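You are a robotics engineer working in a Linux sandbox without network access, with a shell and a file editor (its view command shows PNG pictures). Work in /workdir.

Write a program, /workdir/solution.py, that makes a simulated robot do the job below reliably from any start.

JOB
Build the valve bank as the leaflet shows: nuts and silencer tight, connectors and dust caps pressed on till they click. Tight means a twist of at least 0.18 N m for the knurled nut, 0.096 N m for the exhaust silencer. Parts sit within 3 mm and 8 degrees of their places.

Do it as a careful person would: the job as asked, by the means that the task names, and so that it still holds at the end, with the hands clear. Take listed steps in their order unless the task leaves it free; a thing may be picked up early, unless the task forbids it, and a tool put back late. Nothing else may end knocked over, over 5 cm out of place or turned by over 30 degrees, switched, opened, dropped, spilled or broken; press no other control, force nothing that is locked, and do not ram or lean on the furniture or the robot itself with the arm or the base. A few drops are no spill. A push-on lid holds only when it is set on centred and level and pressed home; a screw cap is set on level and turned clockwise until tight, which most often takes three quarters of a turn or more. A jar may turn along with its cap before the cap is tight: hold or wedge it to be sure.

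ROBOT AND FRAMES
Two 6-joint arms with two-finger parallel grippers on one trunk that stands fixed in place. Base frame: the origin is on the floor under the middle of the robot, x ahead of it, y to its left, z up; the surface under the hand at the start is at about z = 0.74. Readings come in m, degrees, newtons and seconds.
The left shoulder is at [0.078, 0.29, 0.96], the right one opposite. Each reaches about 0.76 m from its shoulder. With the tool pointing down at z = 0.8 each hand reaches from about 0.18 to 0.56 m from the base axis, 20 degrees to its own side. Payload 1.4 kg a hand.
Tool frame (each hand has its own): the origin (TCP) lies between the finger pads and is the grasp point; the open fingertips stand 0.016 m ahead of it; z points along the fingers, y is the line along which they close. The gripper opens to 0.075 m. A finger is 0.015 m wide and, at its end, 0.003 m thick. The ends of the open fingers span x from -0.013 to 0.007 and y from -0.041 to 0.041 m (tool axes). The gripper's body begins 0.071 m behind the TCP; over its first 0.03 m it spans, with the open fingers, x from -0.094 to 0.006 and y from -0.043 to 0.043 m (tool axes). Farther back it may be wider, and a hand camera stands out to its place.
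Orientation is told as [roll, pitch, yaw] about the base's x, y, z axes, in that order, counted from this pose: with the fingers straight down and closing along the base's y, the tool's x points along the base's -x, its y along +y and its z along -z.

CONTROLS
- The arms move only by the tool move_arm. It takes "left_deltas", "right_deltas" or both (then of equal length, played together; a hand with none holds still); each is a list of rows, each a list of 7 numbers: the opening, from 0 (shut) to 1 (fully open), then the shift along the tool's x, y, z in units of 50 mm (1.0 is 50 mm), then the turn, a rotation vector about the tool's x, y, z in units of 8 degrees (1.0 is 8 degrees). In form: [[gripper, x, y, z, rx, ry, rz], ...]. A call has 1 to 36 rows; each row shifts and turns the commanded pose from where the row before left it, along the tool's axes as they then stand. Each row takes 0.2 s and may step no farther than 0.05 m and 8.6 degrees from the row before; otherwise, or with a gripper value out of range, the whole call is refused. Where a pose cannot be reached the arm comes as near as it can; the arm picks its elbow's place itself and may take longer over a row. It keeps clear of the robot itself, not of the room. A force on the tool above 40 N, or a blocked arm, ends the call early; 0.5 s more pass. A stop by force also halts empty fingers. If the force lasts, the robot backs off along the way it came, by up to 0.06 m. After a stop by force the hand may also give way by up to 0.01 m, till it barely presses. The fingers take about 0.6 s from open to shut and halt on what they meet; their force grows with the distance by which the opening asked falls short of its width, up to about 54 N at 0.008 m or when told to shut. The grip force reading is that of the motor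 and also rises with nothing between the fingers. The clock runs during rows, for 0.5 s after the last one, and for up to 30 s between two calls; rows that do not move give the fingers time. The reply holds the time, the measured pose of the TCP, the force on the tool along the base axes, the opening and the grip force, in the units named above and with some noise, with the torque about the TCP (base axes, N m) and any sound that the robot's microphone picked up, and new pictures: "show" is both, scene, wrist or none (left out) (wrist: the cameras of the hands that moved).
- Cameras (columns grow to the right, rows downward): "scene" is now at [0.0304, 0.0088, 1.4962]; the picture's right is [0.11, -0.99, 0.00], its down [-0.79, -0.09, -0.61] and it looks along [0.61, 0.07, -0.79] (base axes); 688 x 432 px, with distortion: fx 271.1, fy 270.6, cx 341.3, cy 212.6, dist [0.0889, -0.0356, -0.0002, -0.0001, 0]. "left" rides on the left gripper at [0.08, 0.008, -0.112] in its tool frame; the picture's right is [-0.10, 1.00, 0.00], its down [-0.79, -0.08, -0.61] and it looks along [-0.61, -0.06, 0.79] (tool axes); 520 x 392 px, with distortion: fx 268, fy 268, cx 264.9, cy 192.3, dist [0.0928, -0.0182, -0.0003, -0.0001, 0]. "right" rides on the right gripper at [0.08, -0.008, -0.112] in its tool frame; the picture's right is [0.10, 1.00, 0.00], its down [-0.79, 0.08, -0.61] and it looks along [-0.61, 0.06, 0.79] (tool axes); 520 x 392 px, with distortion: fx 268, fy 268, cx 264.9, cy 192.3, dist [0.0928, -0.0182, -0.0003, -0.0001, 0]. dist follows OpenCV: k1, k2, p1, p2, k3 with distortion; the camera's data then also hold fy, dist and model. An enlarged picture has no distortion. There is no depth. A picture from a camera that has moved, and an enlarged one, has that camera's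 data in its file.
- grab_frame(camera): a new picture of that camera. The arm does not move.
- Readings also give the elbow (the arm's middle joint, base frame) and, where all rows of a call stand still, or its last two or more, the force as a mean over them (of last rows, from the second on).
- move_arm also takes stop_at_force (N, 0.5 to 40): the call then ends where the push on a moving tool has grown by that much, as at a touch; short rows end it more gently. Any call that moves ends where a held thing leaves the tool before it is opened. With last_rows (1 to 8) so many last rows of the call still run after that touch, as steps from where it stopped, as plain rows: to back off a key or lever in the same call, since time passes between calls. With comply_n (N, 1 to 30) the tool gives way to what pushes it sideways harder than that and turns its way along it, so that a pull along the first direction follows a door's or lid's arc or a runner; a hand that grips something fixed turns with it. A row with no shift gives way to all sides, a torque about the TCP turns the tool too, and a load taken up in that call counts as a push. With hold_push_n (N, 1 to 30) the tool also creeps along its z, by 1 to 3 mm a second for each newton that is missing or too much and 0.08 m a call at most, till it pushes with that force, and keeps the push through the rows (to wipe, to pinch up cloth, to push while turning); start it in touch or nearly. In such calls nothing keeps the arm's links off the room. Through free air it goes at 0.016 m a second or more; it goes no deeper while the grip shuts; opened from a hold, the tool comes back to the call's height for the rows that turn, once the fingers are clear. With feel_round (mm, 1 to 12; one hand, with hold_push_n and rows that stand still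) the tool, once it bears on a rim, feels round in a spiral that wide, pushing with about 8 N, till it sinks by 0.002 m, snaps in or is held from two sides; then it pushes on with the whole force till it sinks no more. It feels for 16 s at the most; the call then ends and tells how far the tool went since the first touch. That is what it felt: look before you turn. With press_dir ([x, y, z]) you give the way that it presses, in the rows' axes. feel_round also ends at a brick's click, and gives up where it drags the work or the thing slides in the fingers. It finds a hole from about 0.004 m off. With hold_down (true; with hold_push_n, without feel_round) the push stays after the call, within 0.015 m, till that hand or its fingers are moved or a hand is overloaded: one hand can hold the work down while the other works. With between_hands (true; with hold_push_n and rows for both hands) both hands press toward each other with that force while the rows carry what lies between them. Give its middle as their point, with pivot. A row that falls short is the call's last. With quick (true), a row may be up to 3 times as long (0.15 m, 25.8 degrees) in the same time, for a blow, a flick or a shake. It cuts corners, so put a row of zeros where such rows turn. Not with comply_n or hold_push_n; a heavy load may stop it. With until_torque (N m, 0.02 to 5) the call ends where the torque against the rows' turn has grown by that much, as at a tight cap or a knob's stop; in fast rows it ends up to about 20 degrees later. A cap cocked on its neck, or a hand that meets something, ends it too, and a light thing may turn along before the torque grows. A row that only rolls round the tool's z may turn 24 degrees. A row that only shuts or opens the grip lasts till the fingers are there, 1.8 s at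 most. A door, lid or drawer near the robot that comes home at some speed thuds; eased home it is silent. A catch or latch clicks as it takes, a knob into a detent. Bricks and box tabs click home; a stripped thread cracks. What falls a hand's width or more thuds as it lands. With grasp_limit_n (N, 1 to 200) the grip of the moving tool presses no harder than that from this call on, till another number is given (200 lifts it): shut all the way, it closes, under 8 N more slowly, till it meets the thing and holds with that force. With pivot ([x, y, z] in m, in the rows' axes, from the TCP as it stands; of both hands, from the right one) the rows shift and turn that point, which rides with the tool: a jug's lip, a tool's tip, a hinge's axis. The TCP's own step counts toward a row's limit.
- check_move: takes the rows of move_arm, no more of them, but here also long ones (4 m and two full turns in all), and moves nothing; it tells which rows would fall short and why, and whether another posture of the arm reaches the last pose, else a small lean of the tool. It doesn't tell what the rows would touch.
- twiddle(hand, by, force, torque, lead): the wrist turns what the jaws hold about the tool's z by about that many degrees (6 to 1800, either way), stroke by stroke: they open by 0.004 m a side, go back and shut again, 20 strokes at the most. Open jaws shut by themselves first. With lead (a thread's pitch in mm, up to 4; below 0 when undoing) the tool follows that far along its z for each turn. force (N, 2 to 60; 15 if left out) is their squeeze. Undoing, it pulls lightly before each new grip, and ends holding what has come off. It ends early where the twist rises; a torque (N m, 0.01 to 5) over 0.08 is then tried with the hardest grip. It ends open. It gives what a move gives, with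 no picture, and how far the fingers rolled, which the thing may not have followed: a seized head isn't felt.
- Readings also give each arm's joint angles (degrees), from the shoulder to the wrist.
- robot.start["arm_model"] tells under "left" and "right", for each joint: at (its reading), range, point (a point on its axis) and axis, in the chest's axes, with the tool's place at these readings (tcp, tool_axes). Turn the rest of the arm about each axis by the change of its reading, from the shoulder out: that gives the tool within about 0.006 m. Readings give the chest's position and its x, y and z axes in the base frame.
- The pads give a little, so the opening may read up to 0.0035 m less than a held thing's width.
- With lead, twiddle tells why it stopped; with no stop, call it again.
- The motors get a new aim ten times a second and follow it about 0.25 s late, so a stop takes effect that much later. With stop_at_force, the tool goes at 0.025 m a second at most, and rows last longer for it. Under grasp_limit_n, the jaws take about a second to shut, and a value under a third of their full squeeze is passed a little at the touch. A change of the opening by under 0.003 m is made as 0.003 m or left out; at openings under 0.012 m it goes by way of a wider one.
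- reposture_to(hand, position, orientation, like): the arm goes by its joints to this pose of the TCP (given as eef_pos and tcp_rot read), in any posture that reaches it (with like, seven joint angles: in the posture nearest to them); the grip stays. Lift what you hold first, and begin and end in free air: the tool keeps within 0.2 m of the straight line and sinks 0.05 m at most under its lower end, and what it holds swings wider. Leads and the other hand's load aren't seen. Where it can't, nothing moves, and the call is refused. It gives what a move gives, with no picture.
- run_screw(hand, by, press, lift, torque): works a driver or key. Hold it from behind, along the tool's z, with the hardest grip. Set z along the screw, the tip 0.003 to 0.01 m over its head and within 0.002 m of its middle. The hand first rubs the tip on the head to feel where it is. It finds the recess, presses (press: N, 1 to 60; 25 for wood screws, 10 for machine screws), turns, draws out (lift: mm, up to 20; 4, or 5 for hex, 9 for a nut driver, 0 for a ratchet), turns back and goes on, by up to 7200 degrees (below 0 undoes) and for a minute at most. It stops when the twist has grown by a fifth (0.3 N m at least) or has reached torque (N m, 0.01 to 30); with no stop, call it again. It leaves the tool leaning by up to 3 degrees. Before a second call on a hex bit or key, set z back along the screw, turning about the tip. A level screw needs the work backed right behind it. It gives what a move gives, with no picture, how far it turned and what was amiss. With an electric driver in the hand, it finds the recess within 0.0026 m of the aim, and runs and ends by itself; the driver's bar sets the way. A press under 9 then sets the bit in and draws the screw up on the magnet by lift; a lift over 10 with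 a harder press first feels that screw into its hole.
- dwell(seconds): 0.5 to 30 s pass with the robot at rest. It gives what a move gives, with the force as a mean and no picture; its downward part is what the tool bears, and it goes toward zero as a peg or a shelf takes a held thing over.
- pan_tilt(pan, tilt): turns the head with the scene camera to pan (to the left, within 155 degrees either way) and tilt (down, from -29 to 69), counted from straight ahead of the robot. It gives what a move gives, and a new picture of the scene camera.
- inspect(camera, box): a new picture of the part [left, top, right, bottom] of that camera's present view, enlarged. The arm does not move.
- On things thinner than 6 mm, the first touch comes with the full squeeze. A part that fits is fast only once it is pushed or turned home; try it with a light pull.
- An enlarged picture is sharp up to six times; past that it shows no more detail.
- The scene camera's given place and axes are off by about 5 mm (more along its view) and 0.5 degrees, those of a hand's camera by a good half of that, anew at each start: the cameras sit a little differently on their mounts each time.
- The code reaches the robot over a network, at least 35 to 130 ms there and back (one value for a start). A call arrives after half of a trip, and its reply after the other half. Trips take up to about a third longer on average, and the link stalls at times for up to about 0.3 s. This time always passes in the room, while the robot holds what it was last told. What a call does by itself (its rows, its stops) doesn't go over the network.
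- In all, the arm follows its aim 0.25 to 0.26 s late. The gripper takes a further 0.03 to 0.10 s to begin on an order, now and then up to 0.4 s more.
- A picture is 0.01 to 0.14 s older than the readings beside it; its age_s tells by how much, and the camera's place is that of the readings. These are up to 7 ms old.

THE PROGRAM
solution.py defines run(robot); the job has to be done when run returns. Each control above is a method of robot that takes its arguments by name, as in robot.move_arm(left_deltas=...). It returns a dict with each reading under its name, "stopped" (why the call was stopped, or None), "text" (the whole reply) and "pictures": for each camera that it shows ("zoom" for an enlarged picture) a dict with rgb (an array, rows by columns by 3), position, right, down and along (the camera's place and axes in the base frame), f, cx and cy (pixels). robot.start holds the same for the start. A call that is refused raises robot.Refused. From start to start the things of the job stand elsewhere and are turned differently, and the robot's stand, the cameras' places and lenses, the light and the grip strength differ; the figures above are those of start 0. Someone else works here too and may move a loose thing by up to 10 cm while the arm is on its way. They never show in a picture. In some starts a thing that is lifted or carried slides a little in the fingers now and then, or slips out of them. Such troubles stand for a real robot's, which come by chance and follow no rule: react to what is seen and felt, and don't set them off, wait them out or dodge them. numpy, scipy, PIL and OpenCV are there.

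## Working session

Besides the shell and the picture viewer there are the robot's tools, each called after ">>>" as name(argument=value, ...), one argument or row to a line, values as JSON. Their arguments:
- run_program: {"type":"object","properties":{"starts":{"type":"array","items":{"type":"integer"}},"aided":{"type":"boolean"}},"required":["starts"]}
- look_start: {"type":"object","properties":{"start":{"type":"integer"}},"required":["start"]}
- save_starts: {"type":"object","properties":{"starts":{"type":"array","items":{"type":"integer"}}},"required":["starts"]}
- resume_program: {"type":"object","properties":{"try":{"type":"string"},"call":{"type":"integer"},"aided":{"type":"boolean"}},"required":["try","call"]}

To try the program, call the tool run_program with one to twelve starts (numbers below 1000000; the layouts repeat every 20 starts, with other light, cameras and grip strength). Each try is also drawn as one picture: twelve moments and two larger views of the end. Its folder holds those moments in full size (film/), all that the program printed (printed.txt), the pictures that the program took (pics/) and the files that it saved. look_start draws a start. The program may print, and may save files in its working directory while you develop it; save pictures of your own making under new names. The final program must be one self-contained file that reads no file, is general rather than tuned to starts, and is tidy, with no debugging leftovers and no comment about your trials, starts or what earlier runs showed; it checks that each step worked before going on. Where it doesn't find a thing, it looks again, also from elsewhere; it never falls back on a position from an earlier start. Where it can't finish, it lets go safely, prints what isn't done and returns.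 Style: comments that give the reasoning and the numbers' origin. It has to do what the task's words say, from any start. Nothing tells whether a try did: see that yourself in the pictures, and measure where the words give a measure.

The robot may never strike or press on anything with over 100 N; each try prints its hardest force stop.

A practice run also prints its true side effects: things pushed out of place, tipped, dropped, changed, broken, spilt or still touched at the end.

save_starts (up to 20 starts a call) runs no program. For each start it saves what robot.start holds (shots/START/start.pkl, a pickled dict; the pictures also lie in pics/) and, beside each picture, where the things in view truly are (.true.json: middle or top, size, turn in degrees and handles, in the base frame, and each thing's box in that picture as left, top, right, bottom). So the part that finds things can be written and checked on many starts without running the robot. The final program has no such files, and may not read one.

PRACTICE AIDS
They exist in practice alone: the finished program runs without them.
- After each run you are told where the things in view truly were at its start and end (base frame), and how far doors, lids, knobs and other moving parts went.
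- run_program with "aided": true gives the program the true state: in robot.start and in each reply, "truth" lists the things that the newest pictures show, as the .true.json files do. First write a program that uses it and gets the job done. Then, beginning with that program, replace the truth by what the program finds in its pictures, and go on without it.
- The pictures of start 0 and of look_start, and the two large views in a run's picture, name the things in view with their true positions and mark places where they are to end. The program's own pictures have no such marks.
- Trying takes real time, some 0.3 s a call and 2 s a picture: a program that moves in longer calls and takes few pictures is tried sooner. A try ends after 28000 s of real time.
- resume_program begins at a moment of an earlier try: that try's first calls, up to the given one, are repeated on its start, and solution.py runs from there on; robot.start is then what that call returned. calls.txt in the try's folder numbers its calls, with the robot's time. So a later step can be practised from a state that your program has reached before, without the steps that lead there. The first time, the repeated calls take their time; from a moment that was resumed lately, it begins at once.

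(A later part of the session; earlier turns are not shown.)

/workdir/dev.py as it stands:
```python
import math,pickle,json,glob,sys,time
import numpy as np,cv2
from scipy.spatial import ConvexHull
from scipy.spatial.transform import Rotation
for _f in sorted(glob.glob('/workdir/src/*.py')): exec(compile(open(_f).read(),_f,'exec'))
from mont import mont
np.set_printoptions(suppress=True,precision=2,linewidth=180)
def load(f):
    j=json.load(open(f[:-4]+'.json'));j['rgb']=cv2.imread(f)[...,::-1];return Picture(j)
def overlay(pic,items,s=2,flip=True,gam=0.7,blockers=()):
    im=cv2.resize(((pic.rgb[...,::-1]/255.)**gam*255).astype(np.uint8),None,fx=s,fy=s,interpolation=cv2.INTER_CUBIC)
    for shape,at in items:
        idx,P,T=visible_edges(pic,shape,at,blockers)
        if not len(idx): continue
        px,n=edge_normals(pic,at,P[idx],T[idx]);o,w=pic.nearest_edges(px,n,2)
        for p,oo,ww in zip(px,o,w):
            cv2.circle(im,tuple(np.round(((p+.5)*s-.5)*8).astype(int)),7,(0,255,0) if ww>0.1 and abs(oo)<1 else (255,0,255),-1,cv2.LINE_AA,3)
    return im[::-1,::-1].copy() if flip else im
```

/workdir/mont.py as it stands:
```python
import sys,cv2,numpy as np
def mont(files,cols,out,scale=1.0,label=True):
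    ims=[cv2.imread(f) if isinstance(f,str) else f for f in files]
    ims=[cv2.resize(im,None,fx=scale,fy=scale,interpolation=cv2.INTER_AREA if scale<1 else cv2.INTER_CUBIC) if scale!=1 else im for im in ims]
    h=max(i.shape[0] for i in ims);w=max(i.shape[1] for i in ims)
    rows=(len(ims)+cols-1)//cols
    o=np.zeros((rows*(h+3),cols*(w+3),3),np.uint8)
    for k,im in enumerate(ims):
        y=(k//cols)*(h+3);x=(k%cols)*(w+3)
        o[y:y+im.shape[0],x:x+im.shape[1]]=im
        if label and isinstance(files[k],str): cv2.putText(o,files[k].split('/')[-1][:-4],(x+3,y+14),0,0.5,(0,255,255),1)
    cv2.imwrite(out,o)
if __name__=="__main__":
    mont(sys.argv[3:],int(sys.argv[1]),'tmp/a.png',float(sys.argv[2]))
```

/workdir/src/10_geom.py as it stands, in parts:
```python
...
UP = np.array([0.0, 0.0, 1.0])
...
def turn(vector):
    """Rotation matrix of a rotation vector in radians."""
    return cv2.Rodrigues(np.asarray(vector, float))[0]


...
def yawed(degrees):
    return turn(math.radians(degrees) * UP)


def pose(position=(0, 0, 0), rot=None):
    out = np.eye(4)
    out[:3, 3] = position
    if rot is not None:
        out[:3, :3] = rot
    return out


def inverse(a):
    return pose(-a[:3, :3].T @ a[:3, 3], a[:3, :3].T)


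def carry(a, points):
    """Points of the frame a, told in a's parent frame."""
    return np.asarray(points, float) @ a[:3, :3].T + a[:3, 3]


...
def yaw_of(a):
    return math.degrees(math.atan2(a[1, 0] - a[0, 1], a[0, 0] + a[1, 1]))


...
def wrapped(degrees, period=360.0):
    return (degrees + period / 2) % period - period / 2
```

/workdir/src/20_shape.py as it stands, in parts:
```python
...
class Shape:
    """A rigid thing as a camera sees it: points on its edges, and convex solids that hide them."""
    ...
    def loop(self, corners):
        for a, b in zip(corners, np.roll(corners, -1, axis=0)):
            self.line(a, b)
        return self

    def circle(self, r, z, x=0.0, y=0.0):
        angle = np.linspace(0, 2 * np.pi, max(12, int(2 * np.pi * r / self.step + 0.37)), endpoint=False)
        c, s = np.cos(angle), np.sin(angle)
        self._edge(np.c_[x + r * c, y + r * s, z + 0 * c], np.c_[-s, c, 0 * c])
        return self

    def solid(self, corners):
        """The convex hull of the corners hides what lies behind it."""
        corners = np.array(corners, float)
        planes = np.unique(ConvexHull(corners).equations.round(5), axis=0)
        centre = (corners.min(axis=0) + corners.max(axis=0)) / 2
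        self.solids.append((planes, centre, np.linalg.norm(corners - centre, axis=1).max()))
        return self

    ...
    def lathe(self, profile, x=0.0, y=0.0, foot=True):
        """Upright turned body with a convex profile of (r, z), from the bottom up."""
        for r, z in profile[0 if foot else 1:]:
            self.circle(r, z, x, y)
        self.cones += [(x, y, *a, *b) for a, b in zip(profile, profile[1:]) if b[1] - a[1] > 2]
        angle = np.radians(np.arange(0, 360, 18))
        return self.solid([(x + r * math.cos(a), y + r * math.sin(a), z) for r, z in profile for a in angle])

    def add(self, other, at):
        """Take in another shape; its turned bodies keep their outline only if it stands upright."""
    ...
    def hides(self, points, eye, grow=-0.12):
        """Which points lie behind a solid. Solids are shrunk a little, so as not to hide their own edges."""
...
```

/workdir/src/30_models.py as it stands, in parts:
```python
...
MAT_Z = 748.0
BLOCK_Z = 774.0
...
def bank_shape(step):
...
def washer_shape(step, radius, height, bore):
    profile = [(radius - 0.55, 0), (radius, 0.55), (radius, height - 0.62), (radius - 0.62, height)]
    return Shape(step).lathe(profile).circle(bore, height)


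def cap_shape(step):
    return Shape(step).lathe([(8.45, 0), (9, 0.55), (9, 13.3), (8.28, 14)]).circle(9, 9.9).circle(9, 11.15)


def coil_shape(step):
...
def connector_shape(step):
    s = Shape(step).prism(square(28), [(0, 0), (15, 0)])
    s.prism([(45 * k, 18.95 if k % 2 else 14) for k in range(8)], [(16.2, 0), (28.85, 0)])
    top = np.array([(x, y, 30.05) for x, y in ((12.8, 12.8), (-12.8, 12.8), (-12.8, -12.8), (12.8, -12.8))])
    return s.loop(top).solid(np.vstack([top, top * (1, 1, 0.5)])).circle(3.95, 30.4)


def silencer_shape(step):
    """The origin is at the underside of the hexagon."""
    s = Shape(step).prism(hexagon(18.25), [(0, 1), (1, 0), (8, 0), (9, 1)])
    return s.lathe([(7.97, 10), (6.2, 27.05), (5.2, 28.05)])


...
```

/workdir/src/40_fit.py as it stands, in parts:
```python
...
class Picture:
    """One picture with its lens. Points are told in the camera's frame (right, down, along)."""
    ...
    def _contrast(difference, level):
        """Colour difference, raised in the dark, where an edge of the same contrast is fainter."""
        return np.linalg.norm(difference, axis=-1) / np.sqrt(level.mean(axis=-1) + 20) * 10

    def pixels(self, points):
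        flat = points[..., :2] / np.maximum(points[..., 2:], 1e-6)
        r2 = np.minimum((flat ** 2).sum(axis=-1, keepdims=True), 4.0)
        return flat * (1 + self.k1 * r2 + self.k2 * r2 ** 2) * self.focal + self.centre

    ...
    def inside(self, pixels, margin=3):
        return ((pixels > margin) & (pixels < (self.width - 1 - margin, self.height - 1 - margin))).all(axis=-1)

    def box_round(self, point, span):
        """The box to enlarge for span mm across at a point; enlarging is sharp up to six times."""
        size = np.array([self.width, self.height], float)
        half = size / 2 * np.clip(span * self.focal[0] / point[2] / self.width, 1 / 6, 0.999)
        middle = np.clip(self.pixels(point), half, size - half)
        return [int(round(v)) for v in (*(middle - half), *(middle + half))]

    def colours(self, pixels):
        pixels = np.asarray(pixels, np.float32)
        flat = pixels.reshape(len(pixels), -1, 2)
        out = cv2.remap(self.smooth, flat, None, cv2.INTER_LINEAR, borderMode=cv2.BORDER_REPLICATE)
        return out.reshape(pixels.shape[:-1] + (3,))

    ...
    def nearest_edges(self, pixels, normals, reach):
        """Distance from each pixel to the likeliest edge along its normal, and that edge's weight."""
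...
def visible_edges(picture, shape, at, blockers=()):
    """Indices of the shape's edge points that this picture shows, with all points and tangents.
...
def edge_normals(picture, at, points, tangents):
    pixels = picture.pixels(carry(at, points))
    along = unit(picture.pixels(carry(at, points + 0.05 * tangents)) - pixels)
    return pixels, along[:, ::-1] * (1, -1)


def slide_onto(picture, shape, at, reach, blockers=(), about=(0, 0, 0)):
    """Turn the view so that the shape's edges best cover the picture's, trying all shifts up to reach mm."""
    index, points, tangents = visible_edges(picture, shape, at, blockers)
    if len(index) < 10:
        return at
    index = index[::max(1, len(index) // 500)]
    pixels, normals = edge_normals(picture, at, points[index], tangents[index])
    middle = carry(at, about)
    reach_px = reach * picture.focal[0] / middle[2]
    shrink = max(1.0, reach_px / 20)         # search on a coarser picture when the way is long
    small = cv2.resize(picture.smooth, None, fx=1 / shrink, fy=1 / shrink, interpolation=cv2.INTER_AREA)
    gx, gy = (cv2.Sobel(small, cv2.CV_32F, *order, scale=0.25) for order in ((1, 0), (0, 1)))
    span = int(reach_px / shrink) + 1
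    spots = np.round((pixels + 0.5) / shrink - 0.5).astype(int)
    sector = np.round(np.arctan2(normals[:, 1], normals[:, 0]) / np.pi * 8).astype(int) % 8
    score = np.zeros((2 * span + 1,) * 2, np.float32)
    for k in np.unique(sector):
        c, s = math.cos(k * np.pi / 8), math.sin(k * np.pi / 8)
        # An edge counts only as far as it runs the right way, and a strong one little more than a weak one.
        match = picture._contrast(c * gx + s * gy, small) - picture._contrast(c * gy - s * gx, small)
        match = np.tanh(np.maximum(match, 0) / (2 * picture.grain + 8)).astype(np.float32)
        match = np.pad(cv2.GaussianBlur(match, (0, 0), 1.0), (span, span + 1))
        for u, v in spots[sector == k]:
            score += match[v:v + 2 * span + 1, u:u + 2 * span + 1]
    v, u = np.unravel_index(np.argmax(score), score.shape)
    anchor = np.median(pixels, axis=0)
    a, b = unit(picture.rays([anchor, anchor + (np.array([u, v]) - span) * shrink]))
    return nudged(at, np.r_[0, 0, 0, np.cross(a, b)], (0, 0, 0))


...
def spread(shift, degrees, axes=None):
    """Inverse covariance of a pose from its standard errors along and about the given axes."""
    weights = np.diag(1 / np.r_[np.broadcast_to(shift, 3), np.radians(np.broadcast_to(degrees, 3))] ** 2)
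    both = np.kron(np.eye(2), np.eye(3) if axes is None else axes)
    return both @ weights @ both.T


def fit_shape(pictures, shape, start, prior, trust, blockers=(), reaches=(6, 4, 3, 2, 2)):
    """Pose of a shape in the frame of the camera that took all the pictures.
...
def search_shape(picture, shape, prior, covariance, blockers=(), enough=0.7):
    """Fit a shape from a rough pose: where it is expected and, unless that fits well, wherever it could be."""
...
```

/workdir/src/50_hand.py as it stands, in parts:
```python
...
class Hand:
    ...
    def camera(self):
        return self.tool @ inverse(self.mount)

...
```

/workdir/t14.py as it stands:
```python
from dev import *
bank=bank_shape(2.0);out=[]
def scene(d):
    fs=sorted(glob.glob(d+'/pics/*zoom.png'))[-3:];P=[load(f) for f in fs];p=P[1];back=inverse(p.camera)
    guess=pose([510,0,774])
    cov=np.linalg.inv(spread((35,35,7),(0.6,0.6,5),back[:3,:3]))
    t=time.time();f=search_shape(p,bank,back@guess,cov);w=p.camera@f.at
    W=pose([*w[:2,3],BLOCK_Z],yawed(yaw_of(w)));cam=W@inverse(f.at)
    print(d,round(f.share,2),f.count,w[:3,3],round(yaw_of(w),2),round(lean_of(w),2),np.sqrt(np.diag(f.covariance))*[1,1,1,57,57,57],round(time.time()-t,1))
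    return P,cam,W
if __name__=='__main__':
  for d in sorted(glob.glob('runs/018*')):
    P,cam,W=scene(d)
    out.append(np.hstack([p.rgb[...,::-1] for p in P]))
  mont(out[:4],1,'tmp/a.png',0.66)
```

View /workdir/tmp/a.png

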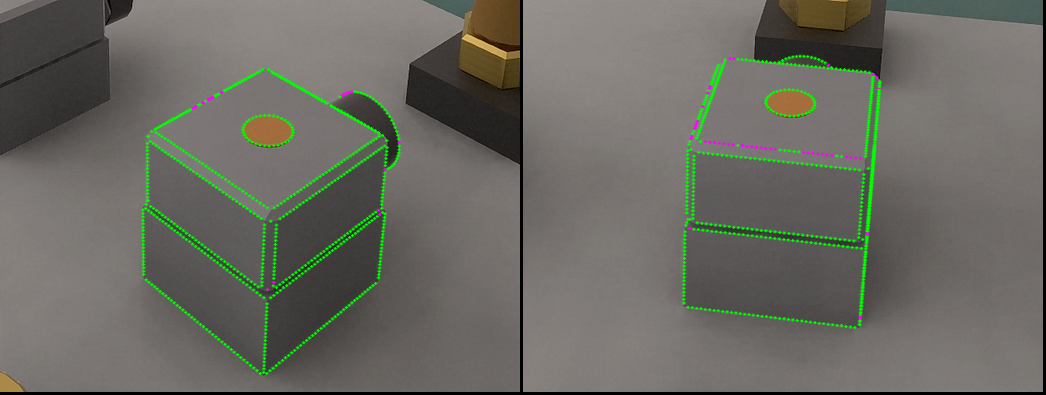

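```bash
cd /workdir && python3 - <<'E'
s=open('src/30_models.py').read()
s=s.replace('''    return s.loop(top).solid(np.vstack([top, top * (1, 1, 0.5)])).circle(3.95, 30.4)
''','''    s.loop(top).solid(np.vstack([top, top * (1, 1, 0.5)])).circle(3.95, 30.4)
    gland = Shape(step).lathe([(7.5, 14), (7.5, 26)], foot=False)
    return s.add(gland, pose((0, 0, 17), turn((0, math.pi / 2, 0))))
''')
open('src/30_models.py','w').write(s)
E
cat > src/45_find.py <<'E'
# ---------------------------------------------------------------- finding the parts from the head

# Hue (degrees), saturation and value, with the block's top taken as white. The ranges lie round
# what the head camera showed in several lights; the boards have value 0.8, the bench hue 171.
ANY = (-1, 999)
COLOURS = {
    "shade": (ANY, ANY, (0, 0.62)),
    "black": (ANY, (0, 0.3), (0, 0.42)),
    "grey": (ANY, (0, 0.2), (0.42, 0.88)),
    "steel": (ANY, (0, 0.2), (0.8, 1.25)),
    "red": ((-15, 14), (0.5, 1), (0.5, 9)),
    "orange": ((15, 36), (0.45, 1), (0.8, 9)),
    "brown": ((18, 37), (0.45, 1), (0.35, 1)),
    "brass": ((34, 47), (0.5, 0.8), (0.68, 1.1)),
    "yellow": ((42, 58), (0.7, 1), (0.9, 9)),
    "green": ((115, 153), (0.38, 1), (0.45, 9)),
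    "blue": ((205, 240), (0.45, 1), (0.55, 9)),
}


def has_colour(rgb, name):
    """Where these white-balanced colours, 0 to 1, are the named one."""
    hsv = cv2.cvtColor(np.float32(rgb).reshape(1, -1, 3), cv2.COLOR_RGB2HSV).reshape(rgb.shape)
    hsv[..., 0] = wrapped(hsv[..., 0] - 120) + 120
    low, high = np.array(COLOURS[name]).T
    return ((hsv >= low - (hsv.shape[-1] == 3 and np.array([60 * (low[0] == -1), 0, 0]))) & (hsv <= high)).all(axis=-1)
E
cat > src/45_find.py <<'E'
# ---------------------------------------------------------------- finding the parts from the head

# Hue (degrees), saturation and value, with the block's top taken as white. The ranges lie round
# what the head camera showed in several lights; the boards have value 0.8, the bench hue 171.
ANY = (-999, 999)
COLOURS = {
    "shade": (ANY, ANY, (0, 0.62)),
    "black": (ANY, (0, 0.3), (0, 0.42)),
    "grey": (ANY, (0, 0.2), (0.42, 0.88)),
    "steel": (ANY, (0, 0.2), (0.8, 1.25)),
    "red": ((-15, 14), (0.5, 1), (0.5, 9)),
    "orange": ((15, 36), (0.45, 1), (0.8, 9)),
    "brown": ((18, 37), (0.45, 1), (0.35, 1)),
    "brass": ((34, 47), (0.5, 0.8), (0.68, 1.1)),
    "yellow": ((42, 58), (0.7, 1), (0.9, 9)),
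    "green": ((115, 153), (0.38, 1), (0.45, 9)),
    "blue": ((205, 240), (0.45, 1), (0.55, 9)),
}


def has_colour(rgb, name):
    """Which of these white-balanced colours are the named one."""
    hsv = cv2.cvtColor(np.float32(rgb).reshape(1, -1, 3), cv2.COLOR_RGB2HSV).reshape(rgb.shape)
    hsv[..., 0] = wrapped(hsv[..., 0] - 120) + 120          # keep the reds together
    low, high = np.array(COLOURS[name]).T
    return ((hsv >= low) & (hsv <= high)).all(axis=-1)
E
cat > t19.py <<'E'
from t14 import *
# colours in concentric rings on the tops, from rectified maps
TR={0:((441,394),-25,(403,-293),9),4:((361,340),16,(505,-310),-7),7:((401,324),13,(476,-308),24),11:((417,330),9,(492,-299),3),12:((436,374),-3,(465,-346),33),15:((348,382),7,(397,-268),0)}
def hsv(c): 
    h=cv2.cvtColor(np.float32([c]),cv2.COLOR_RGB2HSV)[0];h[:,0]=wrapped(h[:,0]-120)+120;return h
acc={}
for s,(l,ly,r,ry) in TR.items():
    P,cam,W=scene('runs/018_start%d'%s);back=inverse(cam)
    white=np.median(P[1].colours(P[1].pixels(carry(back,carry(W,[(-20,y,0) for y in(36,-36,-100,100)])))[None])[0],axis=0)
    L=pose([*l,748],yawed(ly));Rr=pose([*r,748],yawed(ry))
    for name,p,M,sh,ats,H,rings in (('spacer',P[0],L,washer_shape(1.4,14,9,5.3),[(0,-72*k,0) for k in range(3)],9,[(0,3.5),(7,12)]),('ring',P[0],L,washer_shape(1.4,12.5,8,5.3),[(60,-72*k,0) for k in range(3)],8,[(0,3.5),(7,11)]),
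        *[(n,P[0],L,coil_shape(1.4),[(135,-72*k,0)],42,[(0,3.5),(6.5,9),(12,16)]) for k,n in enumerate(('black','blue','green'))],
        ('cap',P[2],Rr,cap_shape(1.4),[(-60,72*k,0) for k in (-1,0,1)],14,[(0,7)]),('nut',P[2],Rr,washer_shape(1.4,13,13,4.3),[(0,72*k,0) for k in (-1,0,1)],13,[(0,3),(6,11)]),
        ('conn',P[2],Rr,connector_shape(1.4),[(60,72*k,0) for k in (-1,0,1)],30,[(0,2.5),(6,11)]),('sil',P[2],Rr,silencer_shape(1.4),[(125,12,10)],28,[(0,4)])):
        for at in ats:
            f=search_shape(p,sh,back@M@pose(at),np.linalg.inv(spread((5,5,.3),(.1,.1,.5),back[:3,:3])));T=cam@f.at
            acc.setdefault(name+' share',[]).append([f.share,f.count,0])
            if f.share<0.55 or f.count<40: continue
            if name=='sil': print(carry(inverse(M),T[:3,3]))
            for a,b in rings:
                g=np.mgrid[-17:18,-17:18].reshape(2,-1).T;rr=np.hypot(*g.T);g=g[(rr>=a)&(rr<=b)]
                acc.setdefault('%s %g-%g'%(name,a,b),[]).extend(hsv(p.colours(p.pixels(carry(f.at,np.c_[g,g[:,0]*0+H]))[None])[0]/white))
for k,v in acc.items(): print(k,*np.percentile(v,(3,50,97),axis=0).T)
E
python3 t19.py | grep -v runs/
```

```text
spacer share [0.63 0.7  0.79] [114.73 197.   202.98] [0. 0. 0.]
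spacer 0-3.5 [ 43.3   86.99 131.35] [0.02 0.06 0.1 ] [0.23 0.28 0.35]
spacer 7-12 [53.45 66.14 74.7 ] [0.04 0.05 0.07] [0.91 0.93 0.95]
ring share [0.7  0.86 0.89] [178.02 183.   185.  ] [0. 0. 0.]
ring 0-3.5 [-0.12  3.22 24.21] [0.07 0.66 0.89] [0.19 0.28 0.35]
ring 7-11 [1.94 2.74 3.69] [0.68 0.73 0.76] [0.79 0.85 0.87]
black share [0.55 0.64 0.68] [597.   597.   605.65] [0. 0. 0.]
black 0-3.5 [-39.43  41.93 276.96] [0.04 0.22 0.59] [0.01 0.02 0.04]
black 6.5-9 [31.21 36.65 41.38] [0.11 0.13 0.14] [0.61 0.62 0.64]
black 12-16 [-17.9   29.51 177.96] [0.01 0.03 0.06] [0.29 0.32 0.34]
blue share [0.61 0.7  0.76] [593.3 596.  610.5] [0. 0. 0.]
blue 0-3.5 [218.97 221.44 227.52] [0.78 0.9  0.96] [0.16 0.24 0.32]
blue 6.5-9 [ -1.41  35.15 231.94] [0.02 0.11 0.14] [0.59 0.62 0.64]
blue 12-16 [221.86 222.8  223.85] [0.61 0.63 0.67] [0.85 0.88 0.91]
green share [0.66 0.72 0.74] [588.3  595.   613.75] [0. 0. 0.]
green 0-3.5 [131.86 140.21 145.52] [0.73 0.85 0.94] [0.12 0.18 0.24]
green 6.5-9 [33.1  41.08 72.99] [0.11 0.13 0.15] [0.59 0.61 0.64]
green 12-16 [136.9  139.16 141.02] [0.5  0.53 0.57] [0.66 0.68 0.7 ]
cap share [0.   0.69 0.94] [  1.53 165.5  170.49] [0. 0. 0.]
cap 0-7 [46.91 47.45 47.96] [0.78 0.82 0.85] [1.05 1.11 1.15]
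nut share [0.13 0.74 0.79] [184.  189.5 193. ] [0. 0. 0.]
nut 0-3 [34.51 39.82 43.47] [0.74 0.84 0.95] [0.2  0.23 0.28]
nut 6-11 [39.96 41.35 42.69] [0.64 0.67 0.7 ] [0.87 0.9  0.92]
conn share [0.11 0.6  0.71] [353.   354.   361.49] [0. 0. 0.]
conn 0-2.5 [27.27 28.7  29.59] [0.7  0.75 0.79] [1.   1.03 1.07]
conn 6-11 [ 29.13 212.75 262.77] [0.01 0.02 0.04] [0.69 0.72 0.74]
sil share [0.09 0.12 0.15] [175.3 181.5 188. ] [0. 0. 0.]
```

```bash
cd /workdir && cat > src/45_find.py <<'E'
# ---------------------------------------------------------------- the kinds of part

class Kind:
    """What the robot knows of a kind of part. Its frame has the origin in the middle of its underside."""

    def __init__(self, name, make, height, width, hold, squeeze, top, period=0, stand=0.0, reach=None, black=()):
        self.name = name
        self.shape, self.rough = make(0.6 if height < 29 else 0.9), make(1.5)
        self.height, self.width = height, width
        self.hold = np.array(hold, float)       # where the fingertips grip it
        self.squeeze = squeeze                  # newtons
        self.top = top                          # rings of colour on its top: (inner, outer radius, colour)
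        self.period = period                    # degrees after which it looks the same; 0 if round
        self.stand = stand                      # height of its origin over the board
        self.black = np.array(black, float)     # places on it that are black and tell its front from its back
        self.middle = np.array([0, 0, height / 2])


def washer(name, radius, height, bore, squeeze, colour):
    return Kind(name, lambda step: washer_shape(step, radius, height, bore), height, 2 * radius,
                (-1.5, 0, 2.2), squeeze, [(0, bore - 1.5, "shade"), (bore + 2, radius - 2, colour)])


def coil(colour):
    return Kind(colour + " coil", coil_shape, 42, 36, (4, 0, 22), 30,
                [(0, 3.5, "shade"), (6.5, 9, "grey"), (12, 16, colour)], period=360)


SILENCER = Kind("silencer", silencer_shape, 28, 18.25, (-1.5, 0, 2.5), 20, [(0, 4, "brown")], period=60, stand=10)
CAP = Kind("dust cap", cap_shape, 14, 18, (-1.5, 0, 3), 20, [(0, 7, "yellow")])
SPACER = washer("spacer", 14, 9, 5.3, 20, "steel")
COILS = [coil(colour) for colour in ("black", "blue", "green")]     # from the left, as on the leaflet
RING = washer("seal ring", 12.5, 8, 5.3, 10, "red")
NUT = washer("nut", 13, 13, 4.3, 20, "brass")
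CONNECTOR = Kind("connector", connector_shape, 30, 28, (0, 0, 17), 45, [(0, 2.5, "orange"), (6, 11, "grey")], period=360,
                 black=[(x, 6.5 * math.cos(a), 17 + 6.5 * math.sin(a)) for x in (19, 22, 25) for a in np.arange(0, 6.2, 0.4)])
KINDS = [SILENCER, CAP, SPACER, *COILS, RING, NUT, CONNECTOR]


# ---------------------------------------------------------------- finding the parts from the head

# Hue (degrees), saturation and value, with the block's top taken as white. The ranges lie round
# what the head camera showed in several lights; the boards have value 0.8, the bench hue 171.
ANY = (-999, 999)
COLOURS = {
    "shade": (ANY, ANY, (0, 0.55)),
    "black": (ANY, (0, 0.45), (0, 0.42)),
    "grey": (ANY, (0, 0.22), (0.45, 0.88)),
    "steel": (ANY, (0, 0.2), (0.8, 1.25)),
    "red": ((-15, 14), (0.5, 1), (0.5, 9)),
    "orange": ((15, 36), (0.45, 1), (0.8, 9)),
    "brown": ((18, 37), (0.45, 1), (0.35, 1)),
    "brass": ((35, 47), (0.5, 0.78), (0.68, 1.08)),
    "yellow": ((43, 58), (0.7, 1), (0.92, 9)),
    "green": ((115, 153), (0.38, 1), (0.45, 9)),
    "blue": ((205, 240), (0.45, 1), (0.55, 9)),
}


def has_colour(rgb, name):
    """Which of these white-balanced colours are the named one."""
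    hsv = cv2.cvtColor(np.float32(rgb).reshape(1, -1, 3), cv2.COLOR_RGB2HSV).reshape(rgb.shape)
    hsv[..., 0] = wrapped(hsv[..., 0] - 120) + 120          # keep the reds together
    low, high = np.array(COLOURS[name]).T
    return ((hsv >= low) & (hsv <= high)).all(axis=-1)


def coverage(picture, shape, at):
    """How well the shape's edges lie on edges of the picture, 0 to 1."""
    index, points, tangents = visible_edges(picture, shape, at)
    if len(index) < 20:
        return 0.0
    offset, weight = picture.nearest_edges(*edge_normals(picture, at, points[index], tangents[index]), 2)
    return float(np.mean(weight * np.exp(-offset ** 2 / 2)))


class Head:
    """The scene camera. The bank defines the room: the camera is placed by where it sees the bank."""

    TILT = 56.0                 # puts the bench, from 0.25 to 0.75 m ahead, in the middle of the view
    BANK_AREA = (510.0, 0.0, BLOCK_Z)

    def __init__(self, robot):
        self.robot = robot
        self.lens = Picture(robot.pan_tilt(pan=0.0, tilt=self.TILT)["pictures"]["scene"])
        self.camera = self.lens.camera
        self.white = None

    def tile(self, point, span=500):
        box = self.lens.box_round(carry(inverse(self.camera), point), span)
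        return Picture(self.robot.inspect(camera="scene", box=box)["pictures"]["zoom"])

    def find_bank(self):
        """The bank's pose, or None. It is bolted level, so its fitted height and lean correct the camera."""
        shape, back = bank_shape(2.0), inverse(self.lens.camera)
        doubt = np.linalg.inv(spread((35, 35, 7), (0.6, 0.6, 5), back[:3, :3]))
        for shift in ((0, 0, 0), (0, 130, 0), (0, -130, 0), (-100, 0, 0), (100, 0, 0)):
            guess = pose(np.add(self.BANK_AREA, shift))
            picture = self.tile(guess[:3, 3])
            fit = search_shape(picture, shape, back @ guess, doubt)
            if fit.share > 0.6:
                seen = picture.camera @ fit.at
                bank = pose((*seen[:2, 3], BLOCK_Z), yawed(yaw_of(seen)))
                self.camera = bank @ inverse(fit.at)
                bare = [(x, y, 0) for x in (-25, -15) for y in (-100, -40, -32, 32, 40, 98)]
                self.white = np.median(picture.colours(picture.pixels(carry(fit.at, bare))), axis=0)[0:3]
                return bank
        return None

    def colours_at(self, picture, points):
        return picture.colours(picture.pixels(carry(inverse(self.camera), points))) / self.white

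    def tops(self, picture, kind):
        """Places where the kind's rings of colour show, in a map of the plane of its top at 1 mm a pixel."""
        z = MAT_Z + kind.stand + kind.height
        rays = picture.rays(np.array([(0, 0), (1, 0), (0, 1), (1, 1)]) * (picture.width, picture.height)) @ self.camera[:3, :3].T
        corners = self.camera[:2, 3] + rays[:, :2] * (z - self.camera[2, 3]) / rays[:, 2:]
        low, high = corners.min(axis=0), corners.max(axis=0)
        x, y = np.mgrid[low[0]:high[0], low[1]:high[1]]
        points = np.stack([x, y, np.full_like(x, z)], axis=-1)
        colours = self.colours_at(picture, points)
        score = picture.inside(picture.pixels(carry(inverse(self.camera), points)), 15).astype(np.float32)
        radius = np.hypot(*np.mgrid[-17:18, -17:18])
        for inner, outer, colour in kind.top:
            ring = ((radius >= inner) & (radius <= outer)).astype(np.float32)
            score *= cv2.filter2D(has_colour(colours, colour).astype(np.float32), -1, ring / ring.sum())
        score = cv2.GaussianBlur(score, (0, 0), 1.0)
        while score.max() > 0.35:
            row, column = np.unravel_index(np.argmax(score), score.shape)
            yield points[row, column]
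            score[max(row - 18, 0):row + 19, max(column - 18, 0):column + 19] = 0

    def examine(self, picture, kind, top):
        """The best fit of the kind standing under this top, as (rating, pose)."""
        back = inverse(self.camera)
        foot = top - kind.height * UP
        doubt = np.linalg.inv(spread((3, 3, 0.5), (0.5, 0.5, 6 if kind.period else 0.5), back[:3, :3]))
        guesses = [back @ pose(foot, yawed(yaw)) for yaw in np.arange(0, kind.period or 1, 10)]
        guesses.sort(key=lambda at: -coverage(picture, kind.rough, at) - self.blackness(picture, kind, at))
        fits = [search_shape(picture, kind.rough, at, doubt) for at in guesses[:3]]
        best = max(fits, key=lambda fit: fit.share + self.blackness(picture, kind, fit.at))
        return best.share, self.camera @ best.at

    def blackness(self, picture, kind, at):
        if not len(kind.black):
            return 0.0
        shown = kind.black[~kind.rough.hides(kind.black, inverse(at)[:3, 3], -2.0)]
        black = has_colour(self.colours_at(picture, carry(self.camera @ at, shown)), "black") if len(shown) else [0]
        return 0.3 * float(np.mean(black))
E
cat > t20.py <<'E'
from dev import *
class Rb:
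    def __init__(s,d): s.d=d;s.z=sorted(glob.glob(d+'/pics/*zoom.png'))[-3:]
    def raw(s,f): j=json.load(open(f[:-4]+'.json'));j['rgb']=cv2.imread(f)[...,::-1];return j
    def pan_tilt(s,**k): return {'pictures':{'scene':s.raw(sorted(glob.glob(s.d+'/pics/*scene.png'))[-1])}}
    def inspect(s,**k): return {'pictures':{'zoom':s.raw(s.z[1])}}
ims=[]
for d in sorted(glob.glob('runs/018*')):
    r=Rb(d);H=Head(r);W=H.find_bank();t=time.time();print(d,H.white)
    for f in r.z:
        p=load(f);items=[]
        for k in KINDS:
            o=[]
            for top in H.tops(p,k):
                s,T=H.examine(p,k,top);o.append('%.2f(%.0f,%.0f,%.0f)'%(s,*T[:2,3],yaw_of(T)))
                if s>0.45: items.append((k.rough,inverse(H.camera)@T))
            if o: print('  ',f[-12:-9],k.name,*o)
        if f!=r.z[1]: ims.append(overlay(p,items,1,False))
    print(time.time()-t)
mont(ims,3,'tmp/a.png',0.66)
E
python3 t20.py
```

```text
runs/018_start0 [178.04 184.8  183.11]
   009 spacer 0.69(411,324,-0) 0.63(441,388,-0) 0.67(381,259,-0) 0.39(511,106,-0) 0.35(487,111,0)
   009 black coil 0.67(563,332,-25)
   009 blue coil 0.73(532,267,-25)
   009 green coil 0.73(502,203,-25)
   009 seal ring 0.85(435,234,-0) 0.85(465,299,-0) 0.85(495,363,-0)
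   010 spacer 0.19(468,-151,-0) 0.42(711,-248,-0) 0.34(508,-171,0) 0.35(511,106,0) 0.31(484,-178,-0)
   010 green coil 0.73(502,203,-25)
   011 silencer 0.74(540,-344,9) 0.41(490,-413,12) 0.37(456,-359,4)
   011 dust cap 0.77(361,-444,-0) 0.65(351,-373,-0)
   011 spacer 0.19(468,-151,-0) 0.37(690,-263,-0) 0.39(508,-171,0)
   011 nut 0.77(420,-435,-0) 0.74(410,-364,0) 0.74(399,-293,-0)
   011 connector 0.64(458,-284,8) 0.62(469,-355,9) 0.61(479,-426,8)
54.86499786376953
runs/018_start11 [158.25 148.34 136.46]
   008 spacer 0.70(424,336,-0) 0.64(436,265,-0) 0.69(447,195,0) 0.34(611,379,0) 0.39(519,117,-0)
   008 black coil 0.61(556,358,10)
   008 blue coil 0.68(568,288,10)
   008 green coil 0.69(580,217,10)
   008 seal ring 0.77(506,205,-0) 0.75(494,275,-0) 0.78(482,346,-0)
   009 spacer 0.18(478,-140,-0) 0.68(447,195,-0) 0.31(519,-159,0) 0.36(519,117,-0) 0.33(494,122,0)
   009 green coil 0.66(580,217,10)
   009 seal ring 0.81(506,205,-0)
   010 silencer 0.74(634,-352,2) 0.30(576,-417,40) 0.33(572,-347,-2)
   010 dust cap 0.72(448,-436,0) 0.68(444,-364,0) 0.68(439,-293,-0)
   010 spacer 0.18(478,-140,-0) 0.33(519,-159,0)
   010 nut 0.73(503,-360,-0) 0.74(499,-289,-0) 0.71(507,-432,-0)
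   010 connector 0.58(567,-428,3) 0.59(558,-285,4) 0.59(562,-357,3)
60.316174268722534
runs/018_start12 [182.98 186.42 187.  ]
   008 spacer 0.69(437,303,-0) 0.75(432,232,-0) 0.68(441,374,-0) 0.38(717,133,0) 0.40(639,381,0)
   008 black coil 0.68(575,367,-4)
   008 blue coil 0.76(571,295,-4)
   008 green coil 0.70(567,224,-4)
   008 seal ring 0.85(492,228,-0) 0.85(496,300,-0) 0.86(501,371,-0)
   009 spacer 0.18(474,-145,-0) 0.46(722,128,-0) 0.33(515,-165,0) 0.33(492,-171,-0)
   009 green coil 0.70(567,224,86)
   009 seal ring 0.85(492,228,-0)
   010 silencer 0.65(617,-328,35) 0.70(617,-329,35) 0.34(601,-422,-1)
   010 dust cap 0.78(494,-493,0) 0.77(456,-433,-0) 0.74(417,-372,-0)
   010 spacer 0.19(474,-145,-0) 0.32(515,-165,0)
   010 nut 0.79(506,-400,0) 0.79(467,-340,0) 0.84(545,-461,-0)
   010 connector 0.70(518,-308,32) 0.71(595,-428,33) 0.70(556,-368,32)
46.889519929885864
runs/018_start15 [167.29 161.03 155.87]
   009 spacer 0.69(356,316,-0) 0.72(365,245,-0) 0.32(532,425,0) 0.41(511,117,0)
   009 black coil 0.59(480,404,7)
   009 blue coil 0.70(490,333,7)
   009 green coil 0.71(499,262,8)
   009 seal ring 0.86(406,395,-0) 0.86(415,324,-0) 0.85(425,253,-0)
   010 spacer 0.17(470,-140,-0) 0.34(511,-160,0) 0.32(486,122,0) 0.38(511,117,-0)
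   011 silencer 0.73(530,-329,-0) 0.30(461,-388,-1) 0.36(470,-322,48)
   011 spacer 0.17(470,-140,-0) 0.32(511,-159,0)
   011 nut 0.75(398,-330,0) 0.74(399,-401,-0) 0.77(398,-258,0)
   011 connector 0.61(458,-401,0) 0.59(458,-258,1) 0.63(458,-329,0)
41.97463917732239
runs/018_start4 [164.33 153.92 145.66]
   009 spacer 0.73(373,266,-0) 0.74(393,197,-0) 0.81(353,335,0) 0.38(533,398,0) 0.43(506,107,-0) 0.35(483,113,0) 0.44(541,391,0)
   009 black coil 0.70(483,372,16)
   009 blue coil 0.72(503,304,16)
   009 green coil 0.74(522,235,16)
   009 seal ring 0.86(450,214,-0) 0.86(430,283,-0) 0.86(411,352,-0)
   010 spacer 0.22(467,-150,-0) 0.72(393,197,-0) 0.38(507,-169,0) 0.30(485,-176,-0) 0.44(506,107,0) 0.40(483,113,0)
   010 seal ring 0.86(450,214,-0)
   011 silencer 0.73(625,-395,1) 0.70(625,-396,1) 0.35(549,-447,8) 0.40(563,-381,33)
   011 dust cap 0.76(427,-445,-0) 0.76(435,-374,-0) 0.75(443,-303,0)
   011 spacer 0.20(467,-150,-0) 0.38(507,-170,0) 0.33(485,-177,0)
   011 nut 0.76(486,-452,-0) 0.78(494,-381,0) 0.77(502,-310,-0)
   011 connector 0.63(561,-316,-7) 0.65(553,-388,-7) 0.66(545,-459,-7)
50.7418315410614
runs/018_start7 [206.27 202.91 193.41]
   008 spacer 0.72(434,179,-0) 0.65(402,318,-0) 0.77(418,249,-0) 0.38(587,373,0) 0.28(375,335,-0)
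   008 black coil 0.65(533,350,14)
   008 blue coil 0.71(549,280,13)
   008 green coil 0.75(566,211,14)
   008 seal ring 0.86(476,263,-0) 0.86(460,332,-0) 0.86(493,193,-0)
   009 spacer 0.19(473,-151,-0) 0.76(434,179,-0) 0.34(514,-171,0) 0.39(513,106,-0) 0.39(491,111,0) 0.28(490,-178,-0)
   009 green coil 0.77(566,211,14)
   009 seal ring 0.86(493,193,-0)
   010 silencer 0.74(627,-320,27) 0.38(598,-397,-5) 0.74(628,-320,27) 0.37(514,-288,1)
   010 dust cap 0.75(482,-464,0) 0.73(453,-399,-0) 0.74(424,-333,0)
   010 spacer 0.19(473,-151,-0) 0.33(514,-171,0) 0.28(490,-178,0)
   010 nut 0.78(507,-374,0) 0.79(537,-440,-0) 0.75(478,-309,0)
   010 connector 0.69(533,-285,24) 0.73(591,-415,24) 0.68(562,-350,24)
46.98633003234863
```

```bash
cd /workdir && python3 - <<'E'
s=open('src/45_find.py').read()
a=s.index('    def colours_at(self');
s=s[:a]+'''    def survey(self, kinds, tiles=None):
        """The parts of these kinds that stand upright on the bench, as a list of Part."""
        found = []
        for x, y in tiles or [(x, y) for x in (390, 600) for y in (340, 0, -340)]:
            picture = self.tile((x, y, MAT_Z))
            hsv = to_hsv(picture.smooth / self.white)
            for kind in kinds:
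                found += [self.examine(picture, kind, top) for top in self.tops(picture, hsv, kind)]
        parts = []
        for rating, part in sorted(found, key=lambda entry: -entry[0]):     # tiles overlap: keep the best sighting
            if rating > 0.52 and all(np.linalg.norm((part.at - other.at)[:2, 3]) > 15 for other in parts):
                parts.append(part)
        return parts

    def tops(self, picture, hsv, kind):
        """Places where the kind's rings of colour show, in a map of the plane of its top at 1 mm a pixel."""
        z = MAT_Z + kind.stand + kind.height
        frame = np.array([(0, 0), (1, 0), (1, 1), (0, 1)]) * (picture.width, picture.height)
        rays = picture.rays(frame) @ self.camera[:3, :3].T
        corners = self.camera[:2, 3] + rays[:, :2] * (z - self.camera[2, 3]) / rays[:, 2:]
        low = corners.min(axis=0)
        size = tuple(int(v) for v in np.minimum(corners.max(axis=0) - low, 1000))
        warp = cv2.getPerspectiveTransform(np.float32(frame), np.float32(corners - low))
        radius = np.hypot(*np.mgrid[-17:18, -17:18])
        score = 1.0
        for inner, outer, colour in kind.top:
            ring = np.float32((radius >= inner) & (radius <= outer))
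            score *= cv2.filter2D(cv2.warpPerspective(np.float32(has_colour(hsv, colour)), warp, size), -1, ring / ring.sum())
        score = cv2.GaussianBlur(score, (0, 0), 1.0)
        while score.max() > 0.4:
            row, column = np.unravel_index(np.argmax(score), score.shape)
            yield np.array([low[0] + column, low[1] + row, z])
            score[max(row - 18, 0):row + 19, max(column - 18, 0):column + 19] = 0

    def examine(self, picture, kind, top):
        """The best fit of the kind standing under this top: the share of its edges found, and the part."""
        back = inverse(self.camera)
        trust = spread((3, 3, 0.5), (0.5, 0.5, 6 if kind.period else 0.5), back[:3, :3])
        guesses = [back @ pose(top - kind.height * UP, yawed(yaw)) for yaw in np.arange(0, kind.period or 1, 10)]
        guesses.sort(key=lambda at: -coverage(picture, kind.rough, at) - self.blackness(picture, kind, at))
        fits = [fit_shape([picture], kind.rough, slide_onto(picture, kind.rough, at, 12), at, trust, reaches=(4, 3, 2, 2))
                for at in guesses[:3]]
        best = max(fits, key=lambda fit: fit.share + self.blackness(picture, kind, fit.at))
        seen = self.camera @ best.at
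        whole = picture.inside(picture.pixels(carry(best.at, kind.rough.points))).all()
        return best.share * whole, Part(kind, pose((*seen[:2, 3], MAT_Z + kind.stand), yawed(yaw_of(seen))))

    def blackness(self, picture, kind, at):
        """A bonus of up to 0.3 for a pose that puts the kind's black places on black."""
        shown = kind.black[~kind.rough.hides(kind.black, inverse(at)[:3, 3], -2.0)]
        if not len(shown):
            return 0.0
        return 0.3 * has_colour(to_hsv(picture.colours(picture.pixels(carry(at, shown))) / self.white), "black").mean()
'''
a=s.index('def has_colour');b=s.index('def coverage')
s=s[:a]+'''def to_hsv(rgb):
    hsv = cv2.cvtColor(np.float32(rgb).reshape(1, -1, 3), cv2.COLOR_RGB2HSV).reshape(rgb.shape)
    hsv[..., 0] = wrapped(hsv[..., 0] - 120) + 120          # keep the reds together
    return hsv


def has_colour(hsv, name):
    low, high = np.array(COLOURS[name]).T
    return ((hsv >= low) & (hsv <= high)).all(axis=-1)


'''+s[b:]
s=s.replace("self.black = np.array(black, float)     #","self.black = np.reshape(black, (-1, 3))    #").replace(", axis=0)[0:3]",", axis=0)")
s=s.replace('''

# ---------------------------------------------------------------- finding the parts''','''

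class Part:
    def __init__(self, kind, at):
        self.kind, self.at = kind, at


# ---------------------------------------------------------------- finding the parts''')
open('src/45_find.py','w').write(s)
E
cat > t20.py <<'E'
from dev import *
class Rb:
    def __init__(s,d): s.d=d;s.z=sorted(glob.glob(d+'/pics/*zoom.png'))[-3:];s.q=[s.z[1]]+s.z
    def raw(s,f): j=json.load(open(f[:-4]+'.json'));j['rgb']=cv2.imread(f)[...,::-1];return j
    def pan_tilt(s,**k): return {'pictures':{'scene':s.raw(sorted(glob.glob(s.d+'/pics/*scene.png'))[-1])}}
    def inspect(s,**k): return {'pictures':{'zoom':s.raw(s.q.pop(0))}}
_ex=Head.examine
def ex(s,*a):
    r=_ex(s,*a);S.append(r[0]);return r
Head.examine=ex
for d in sorted(glob.glob('runs/018*')):
    r=Rb(d);H=Head(r);W=H.find_bank();t=time.time();S=[]
    P=H.survey(KINDS,[(0,0)]*3);P.sort(key=lambda p:KINDS.index(p.kind))
    print(d,len(P),round(time.time()-t,1),' '.join('%s%s'%(p.kind.name[:3],'%.0f'%yaw_of(p.at) if p.kind.period else '') for p in P),np.sort([s for s in S if .35<s<.62]))
E
python3 t20.py
```

```text
runs/018_start0 17 13.5 sil9 dus spa spa spa bla-25 blu-25 gre-25 sea sea sea nut nut nut con8 con7 con9 [0.37 0.38 0.39 0.62]
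runs/018_start11 19 12.6 sil55 dus dus dus spa spa spa bla10 blu10 gre10 sea sea sea nut nut nut con2 con2 con4 [0.58 0.58 0.59 0.6 ]
runs/018_start12 19 14.8 sil34 dus dus dus spa spa spa bla-3 blu-3 gre-3 sea sea sea nut nut nut con33 con32 con32 [0.4 0.4]
runs/018_start15 14 11.6 sil57 spa bla8 blu7 gre8 sea sea sea nut nut nut con0 con0 con1 [0.37 0.38 0.4  0.59 0.62]
runs/018_start4 17 12.8 sil-4 dus dus dus spa spa blu17 gre18 sea sea sea nut nut nut con-7 con-7 con-6 [0.37 0.37 0.39 0.49 0.62 0.62]
runs/018_start7 19 13.8 sil25 dus dus dus spa spa spa bla11 blu11 gre11 sea sea sea nut nut nut con23 con24 con24 [0.38 0.54 0.55 0.56]
```

```bash
cd /workdir && python3 - <<'E'
s=open('src/45_find.py').read()
s=s.replace("reaches=(4, 3, 2, 2))\n                for at in guesses[:3]]","reaches=(6, 5, 4, 3, 2, 2))\n                for at in guesses[:3]]")
open('src/45_find.py','w').write(s)
E
python3 -m cProfile -s tottime t20.py | head -22 | cut -c1-200
```

```text
runs/018_start0 17 13.9 sil9 dus spa spa spa bla-25 blu-25 gre-25 sea sea sea nut nut nut con9 con8 con9 [0.35 0.37 0.38 0.4  0.62]
runs/018_start11 19 13.6 sil55 dus dus dus spa spa spa bla10 blu10 gre10 sea sea sea nut nut nut con2 con3 con4 [0.58 0.58 0.59 0.6 ]
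runs/018_start12 19 15.6 sil34 dus dus dus spa spa spa bla-4 blu-4 gre-4 sea sea sea nut nut nut con33 con32 con32 [0.36 0.42 0.6 ]
runs/018_start15 14 11.8 sil-0 spa bla8 blu7 gre8 sea sea sea nut nut nut con0 con0 con1 [0.39 0.4  0.58 0.61 0.61]
runs/018_start4 18 14.0 sil-5 dus dus dus spa spa bla16 blu16 gre16 sea sea sea nut nut nut con-7 con-7 con-7 [0.39 0.4  0.4  0.62]
runs/018_start7 19 14.5 sil27 dus dus dus spa spa spa bla11 blu12 gre13 sea sea sea nut nut nut con23 con24 con24 [0.38 0.55 0.57]
         4592107 function calls (4577268 primitive calls) in 85.081 seconds

   Ordered by: internal time

   ncalls  tottime  percall  cumtime  percall filename:lineno(function)
   232392   48.763    0.000   48.763    0.000 {method 'reduce' of 'numpy.ufunc' objects}
      299   13.276    0.044   67.257    0.225 40_fit.py:93(slide_onto)
      342    2.876    0.008    2.876    0.008 {filter2D}
    51576    2.359    0.000   25.594    0.000 _linalg.py:2623(norm)
     8306    1.853    0.000   51.439    0.006 40_fit.py:18(_contrast)
    11037    1.491    0.000   24.444    0.002 _methods.py:117(_mean)
     5792    1.377    0.000    2.687    0.000 20_shape.py:98(hides)
     2577    1.254    0.000    1.254    0.000 {GaussianBlur}
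     1044    1.069    0.001    2.566    0.002 45_find.py:71(has_colour)
    21036    0.854    0.000    1.586    0.000 40_fit.py:56(<genexpr>)
    34070    0.808    0.000    1.076    0.000 40_fit.py:23(pixels)
```

```bash
cd /workdir && python3 - <<'E'
s=open('src/40_fit.py').read()
s=s.replace("""        return np.linalg.norm(difference, axis=-1) / np.sqrt(level.mean(axis=-1) + 20) * 10
""","""        return 10 * np.sqrt(difference ** 2 @ np.ones(3, np.float32) / (level @ np.full(3, 1 / 3, np.float32) + 20))
""")
s=s.replace("""    small = cv2.resize(picture.smooth, None, fx=1 / shrink, fy=1 / shrink, interpolation=cv2.INTER_AREA)
""","""    low = np.maximum(pixels.min(axis=0) - reach_px - 4 * shrink, 0).astype(int)
    high = (pixels.max(axis=0) + reach_px + 4 * shrink).astype(int)
    small = picture.smooth[low[1]:high[1], low[0]:high[0]]
    small = cv2.resize(small, None, fx=1 / shrink, fy=1 / shrink, interpolation=cv2.INTER_AREA)
""")
s=s.replace("spots = np.round((pixels + 0.5) / shrink - 0.5).astype(int)","spots = np.round((pixels - low + 0.5) / shrink - 0.5).astype(int)")
open('src/40_fit.py','w').write(s)
s=open('src/45_find.py').read()
s=s.replace("""    low, high = np.array(COLOURS[name]).T
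    return ((hsv >= low) & (hsv <= high)).all(axis=-1)
""","""    return np.all([(hsv[..., k] >= low) & (hsv[..., k] <= high) for k, (low, high) in enumerate(COLOURS[name])], axis=0)
""")
open('src/45_find.py','w').write(s)
E
python3 t20.py | cut -c1-200
```

```text
runs/018_start0 17 2.5 sil9 dus spa spa spa bla-25 blu-25 gre-25 sea sea sea nut nut nut con9 con8 con9 [0.35 0.37 0.38 0.4  0.62]
runs/018_start11 19 2.4 sil55 dus dus dus spa spa spa bla10 blu10 gre10 sea sea sea nut nut nut con2 con3 con4 [0.58 0.58 0.59 0.6 ]
runs/018_start12 19 2.3 sil34 dus dus dus spa spa spa bla-4 blu-4 gre-4 sea sea sea nut nut nut con33 con32 con32 [0.36 0.42 0.6 ]
runs/018_start15 14 2.3 sil-0 spa bla8 blu7 gre8 sea sea sea nut nut nut con0 con0 con1 [0.39 0.4  0.58 0.61 0.61]
runs/018_start4 18 2.3 sil-5 dus dus dus spa spa bla16 blu16 gre16 sea sea sea nut nut nut con-7 con-7 con-7 [0.39 0.4  0.4  0.62]
runs/018_start7 19 2.4 sil27 dus dus dus spa spa spa bla11 blu12 gre13 sea sea sea nut nut nut con23 con24 con24 [0.38 0.55 0.57]
```

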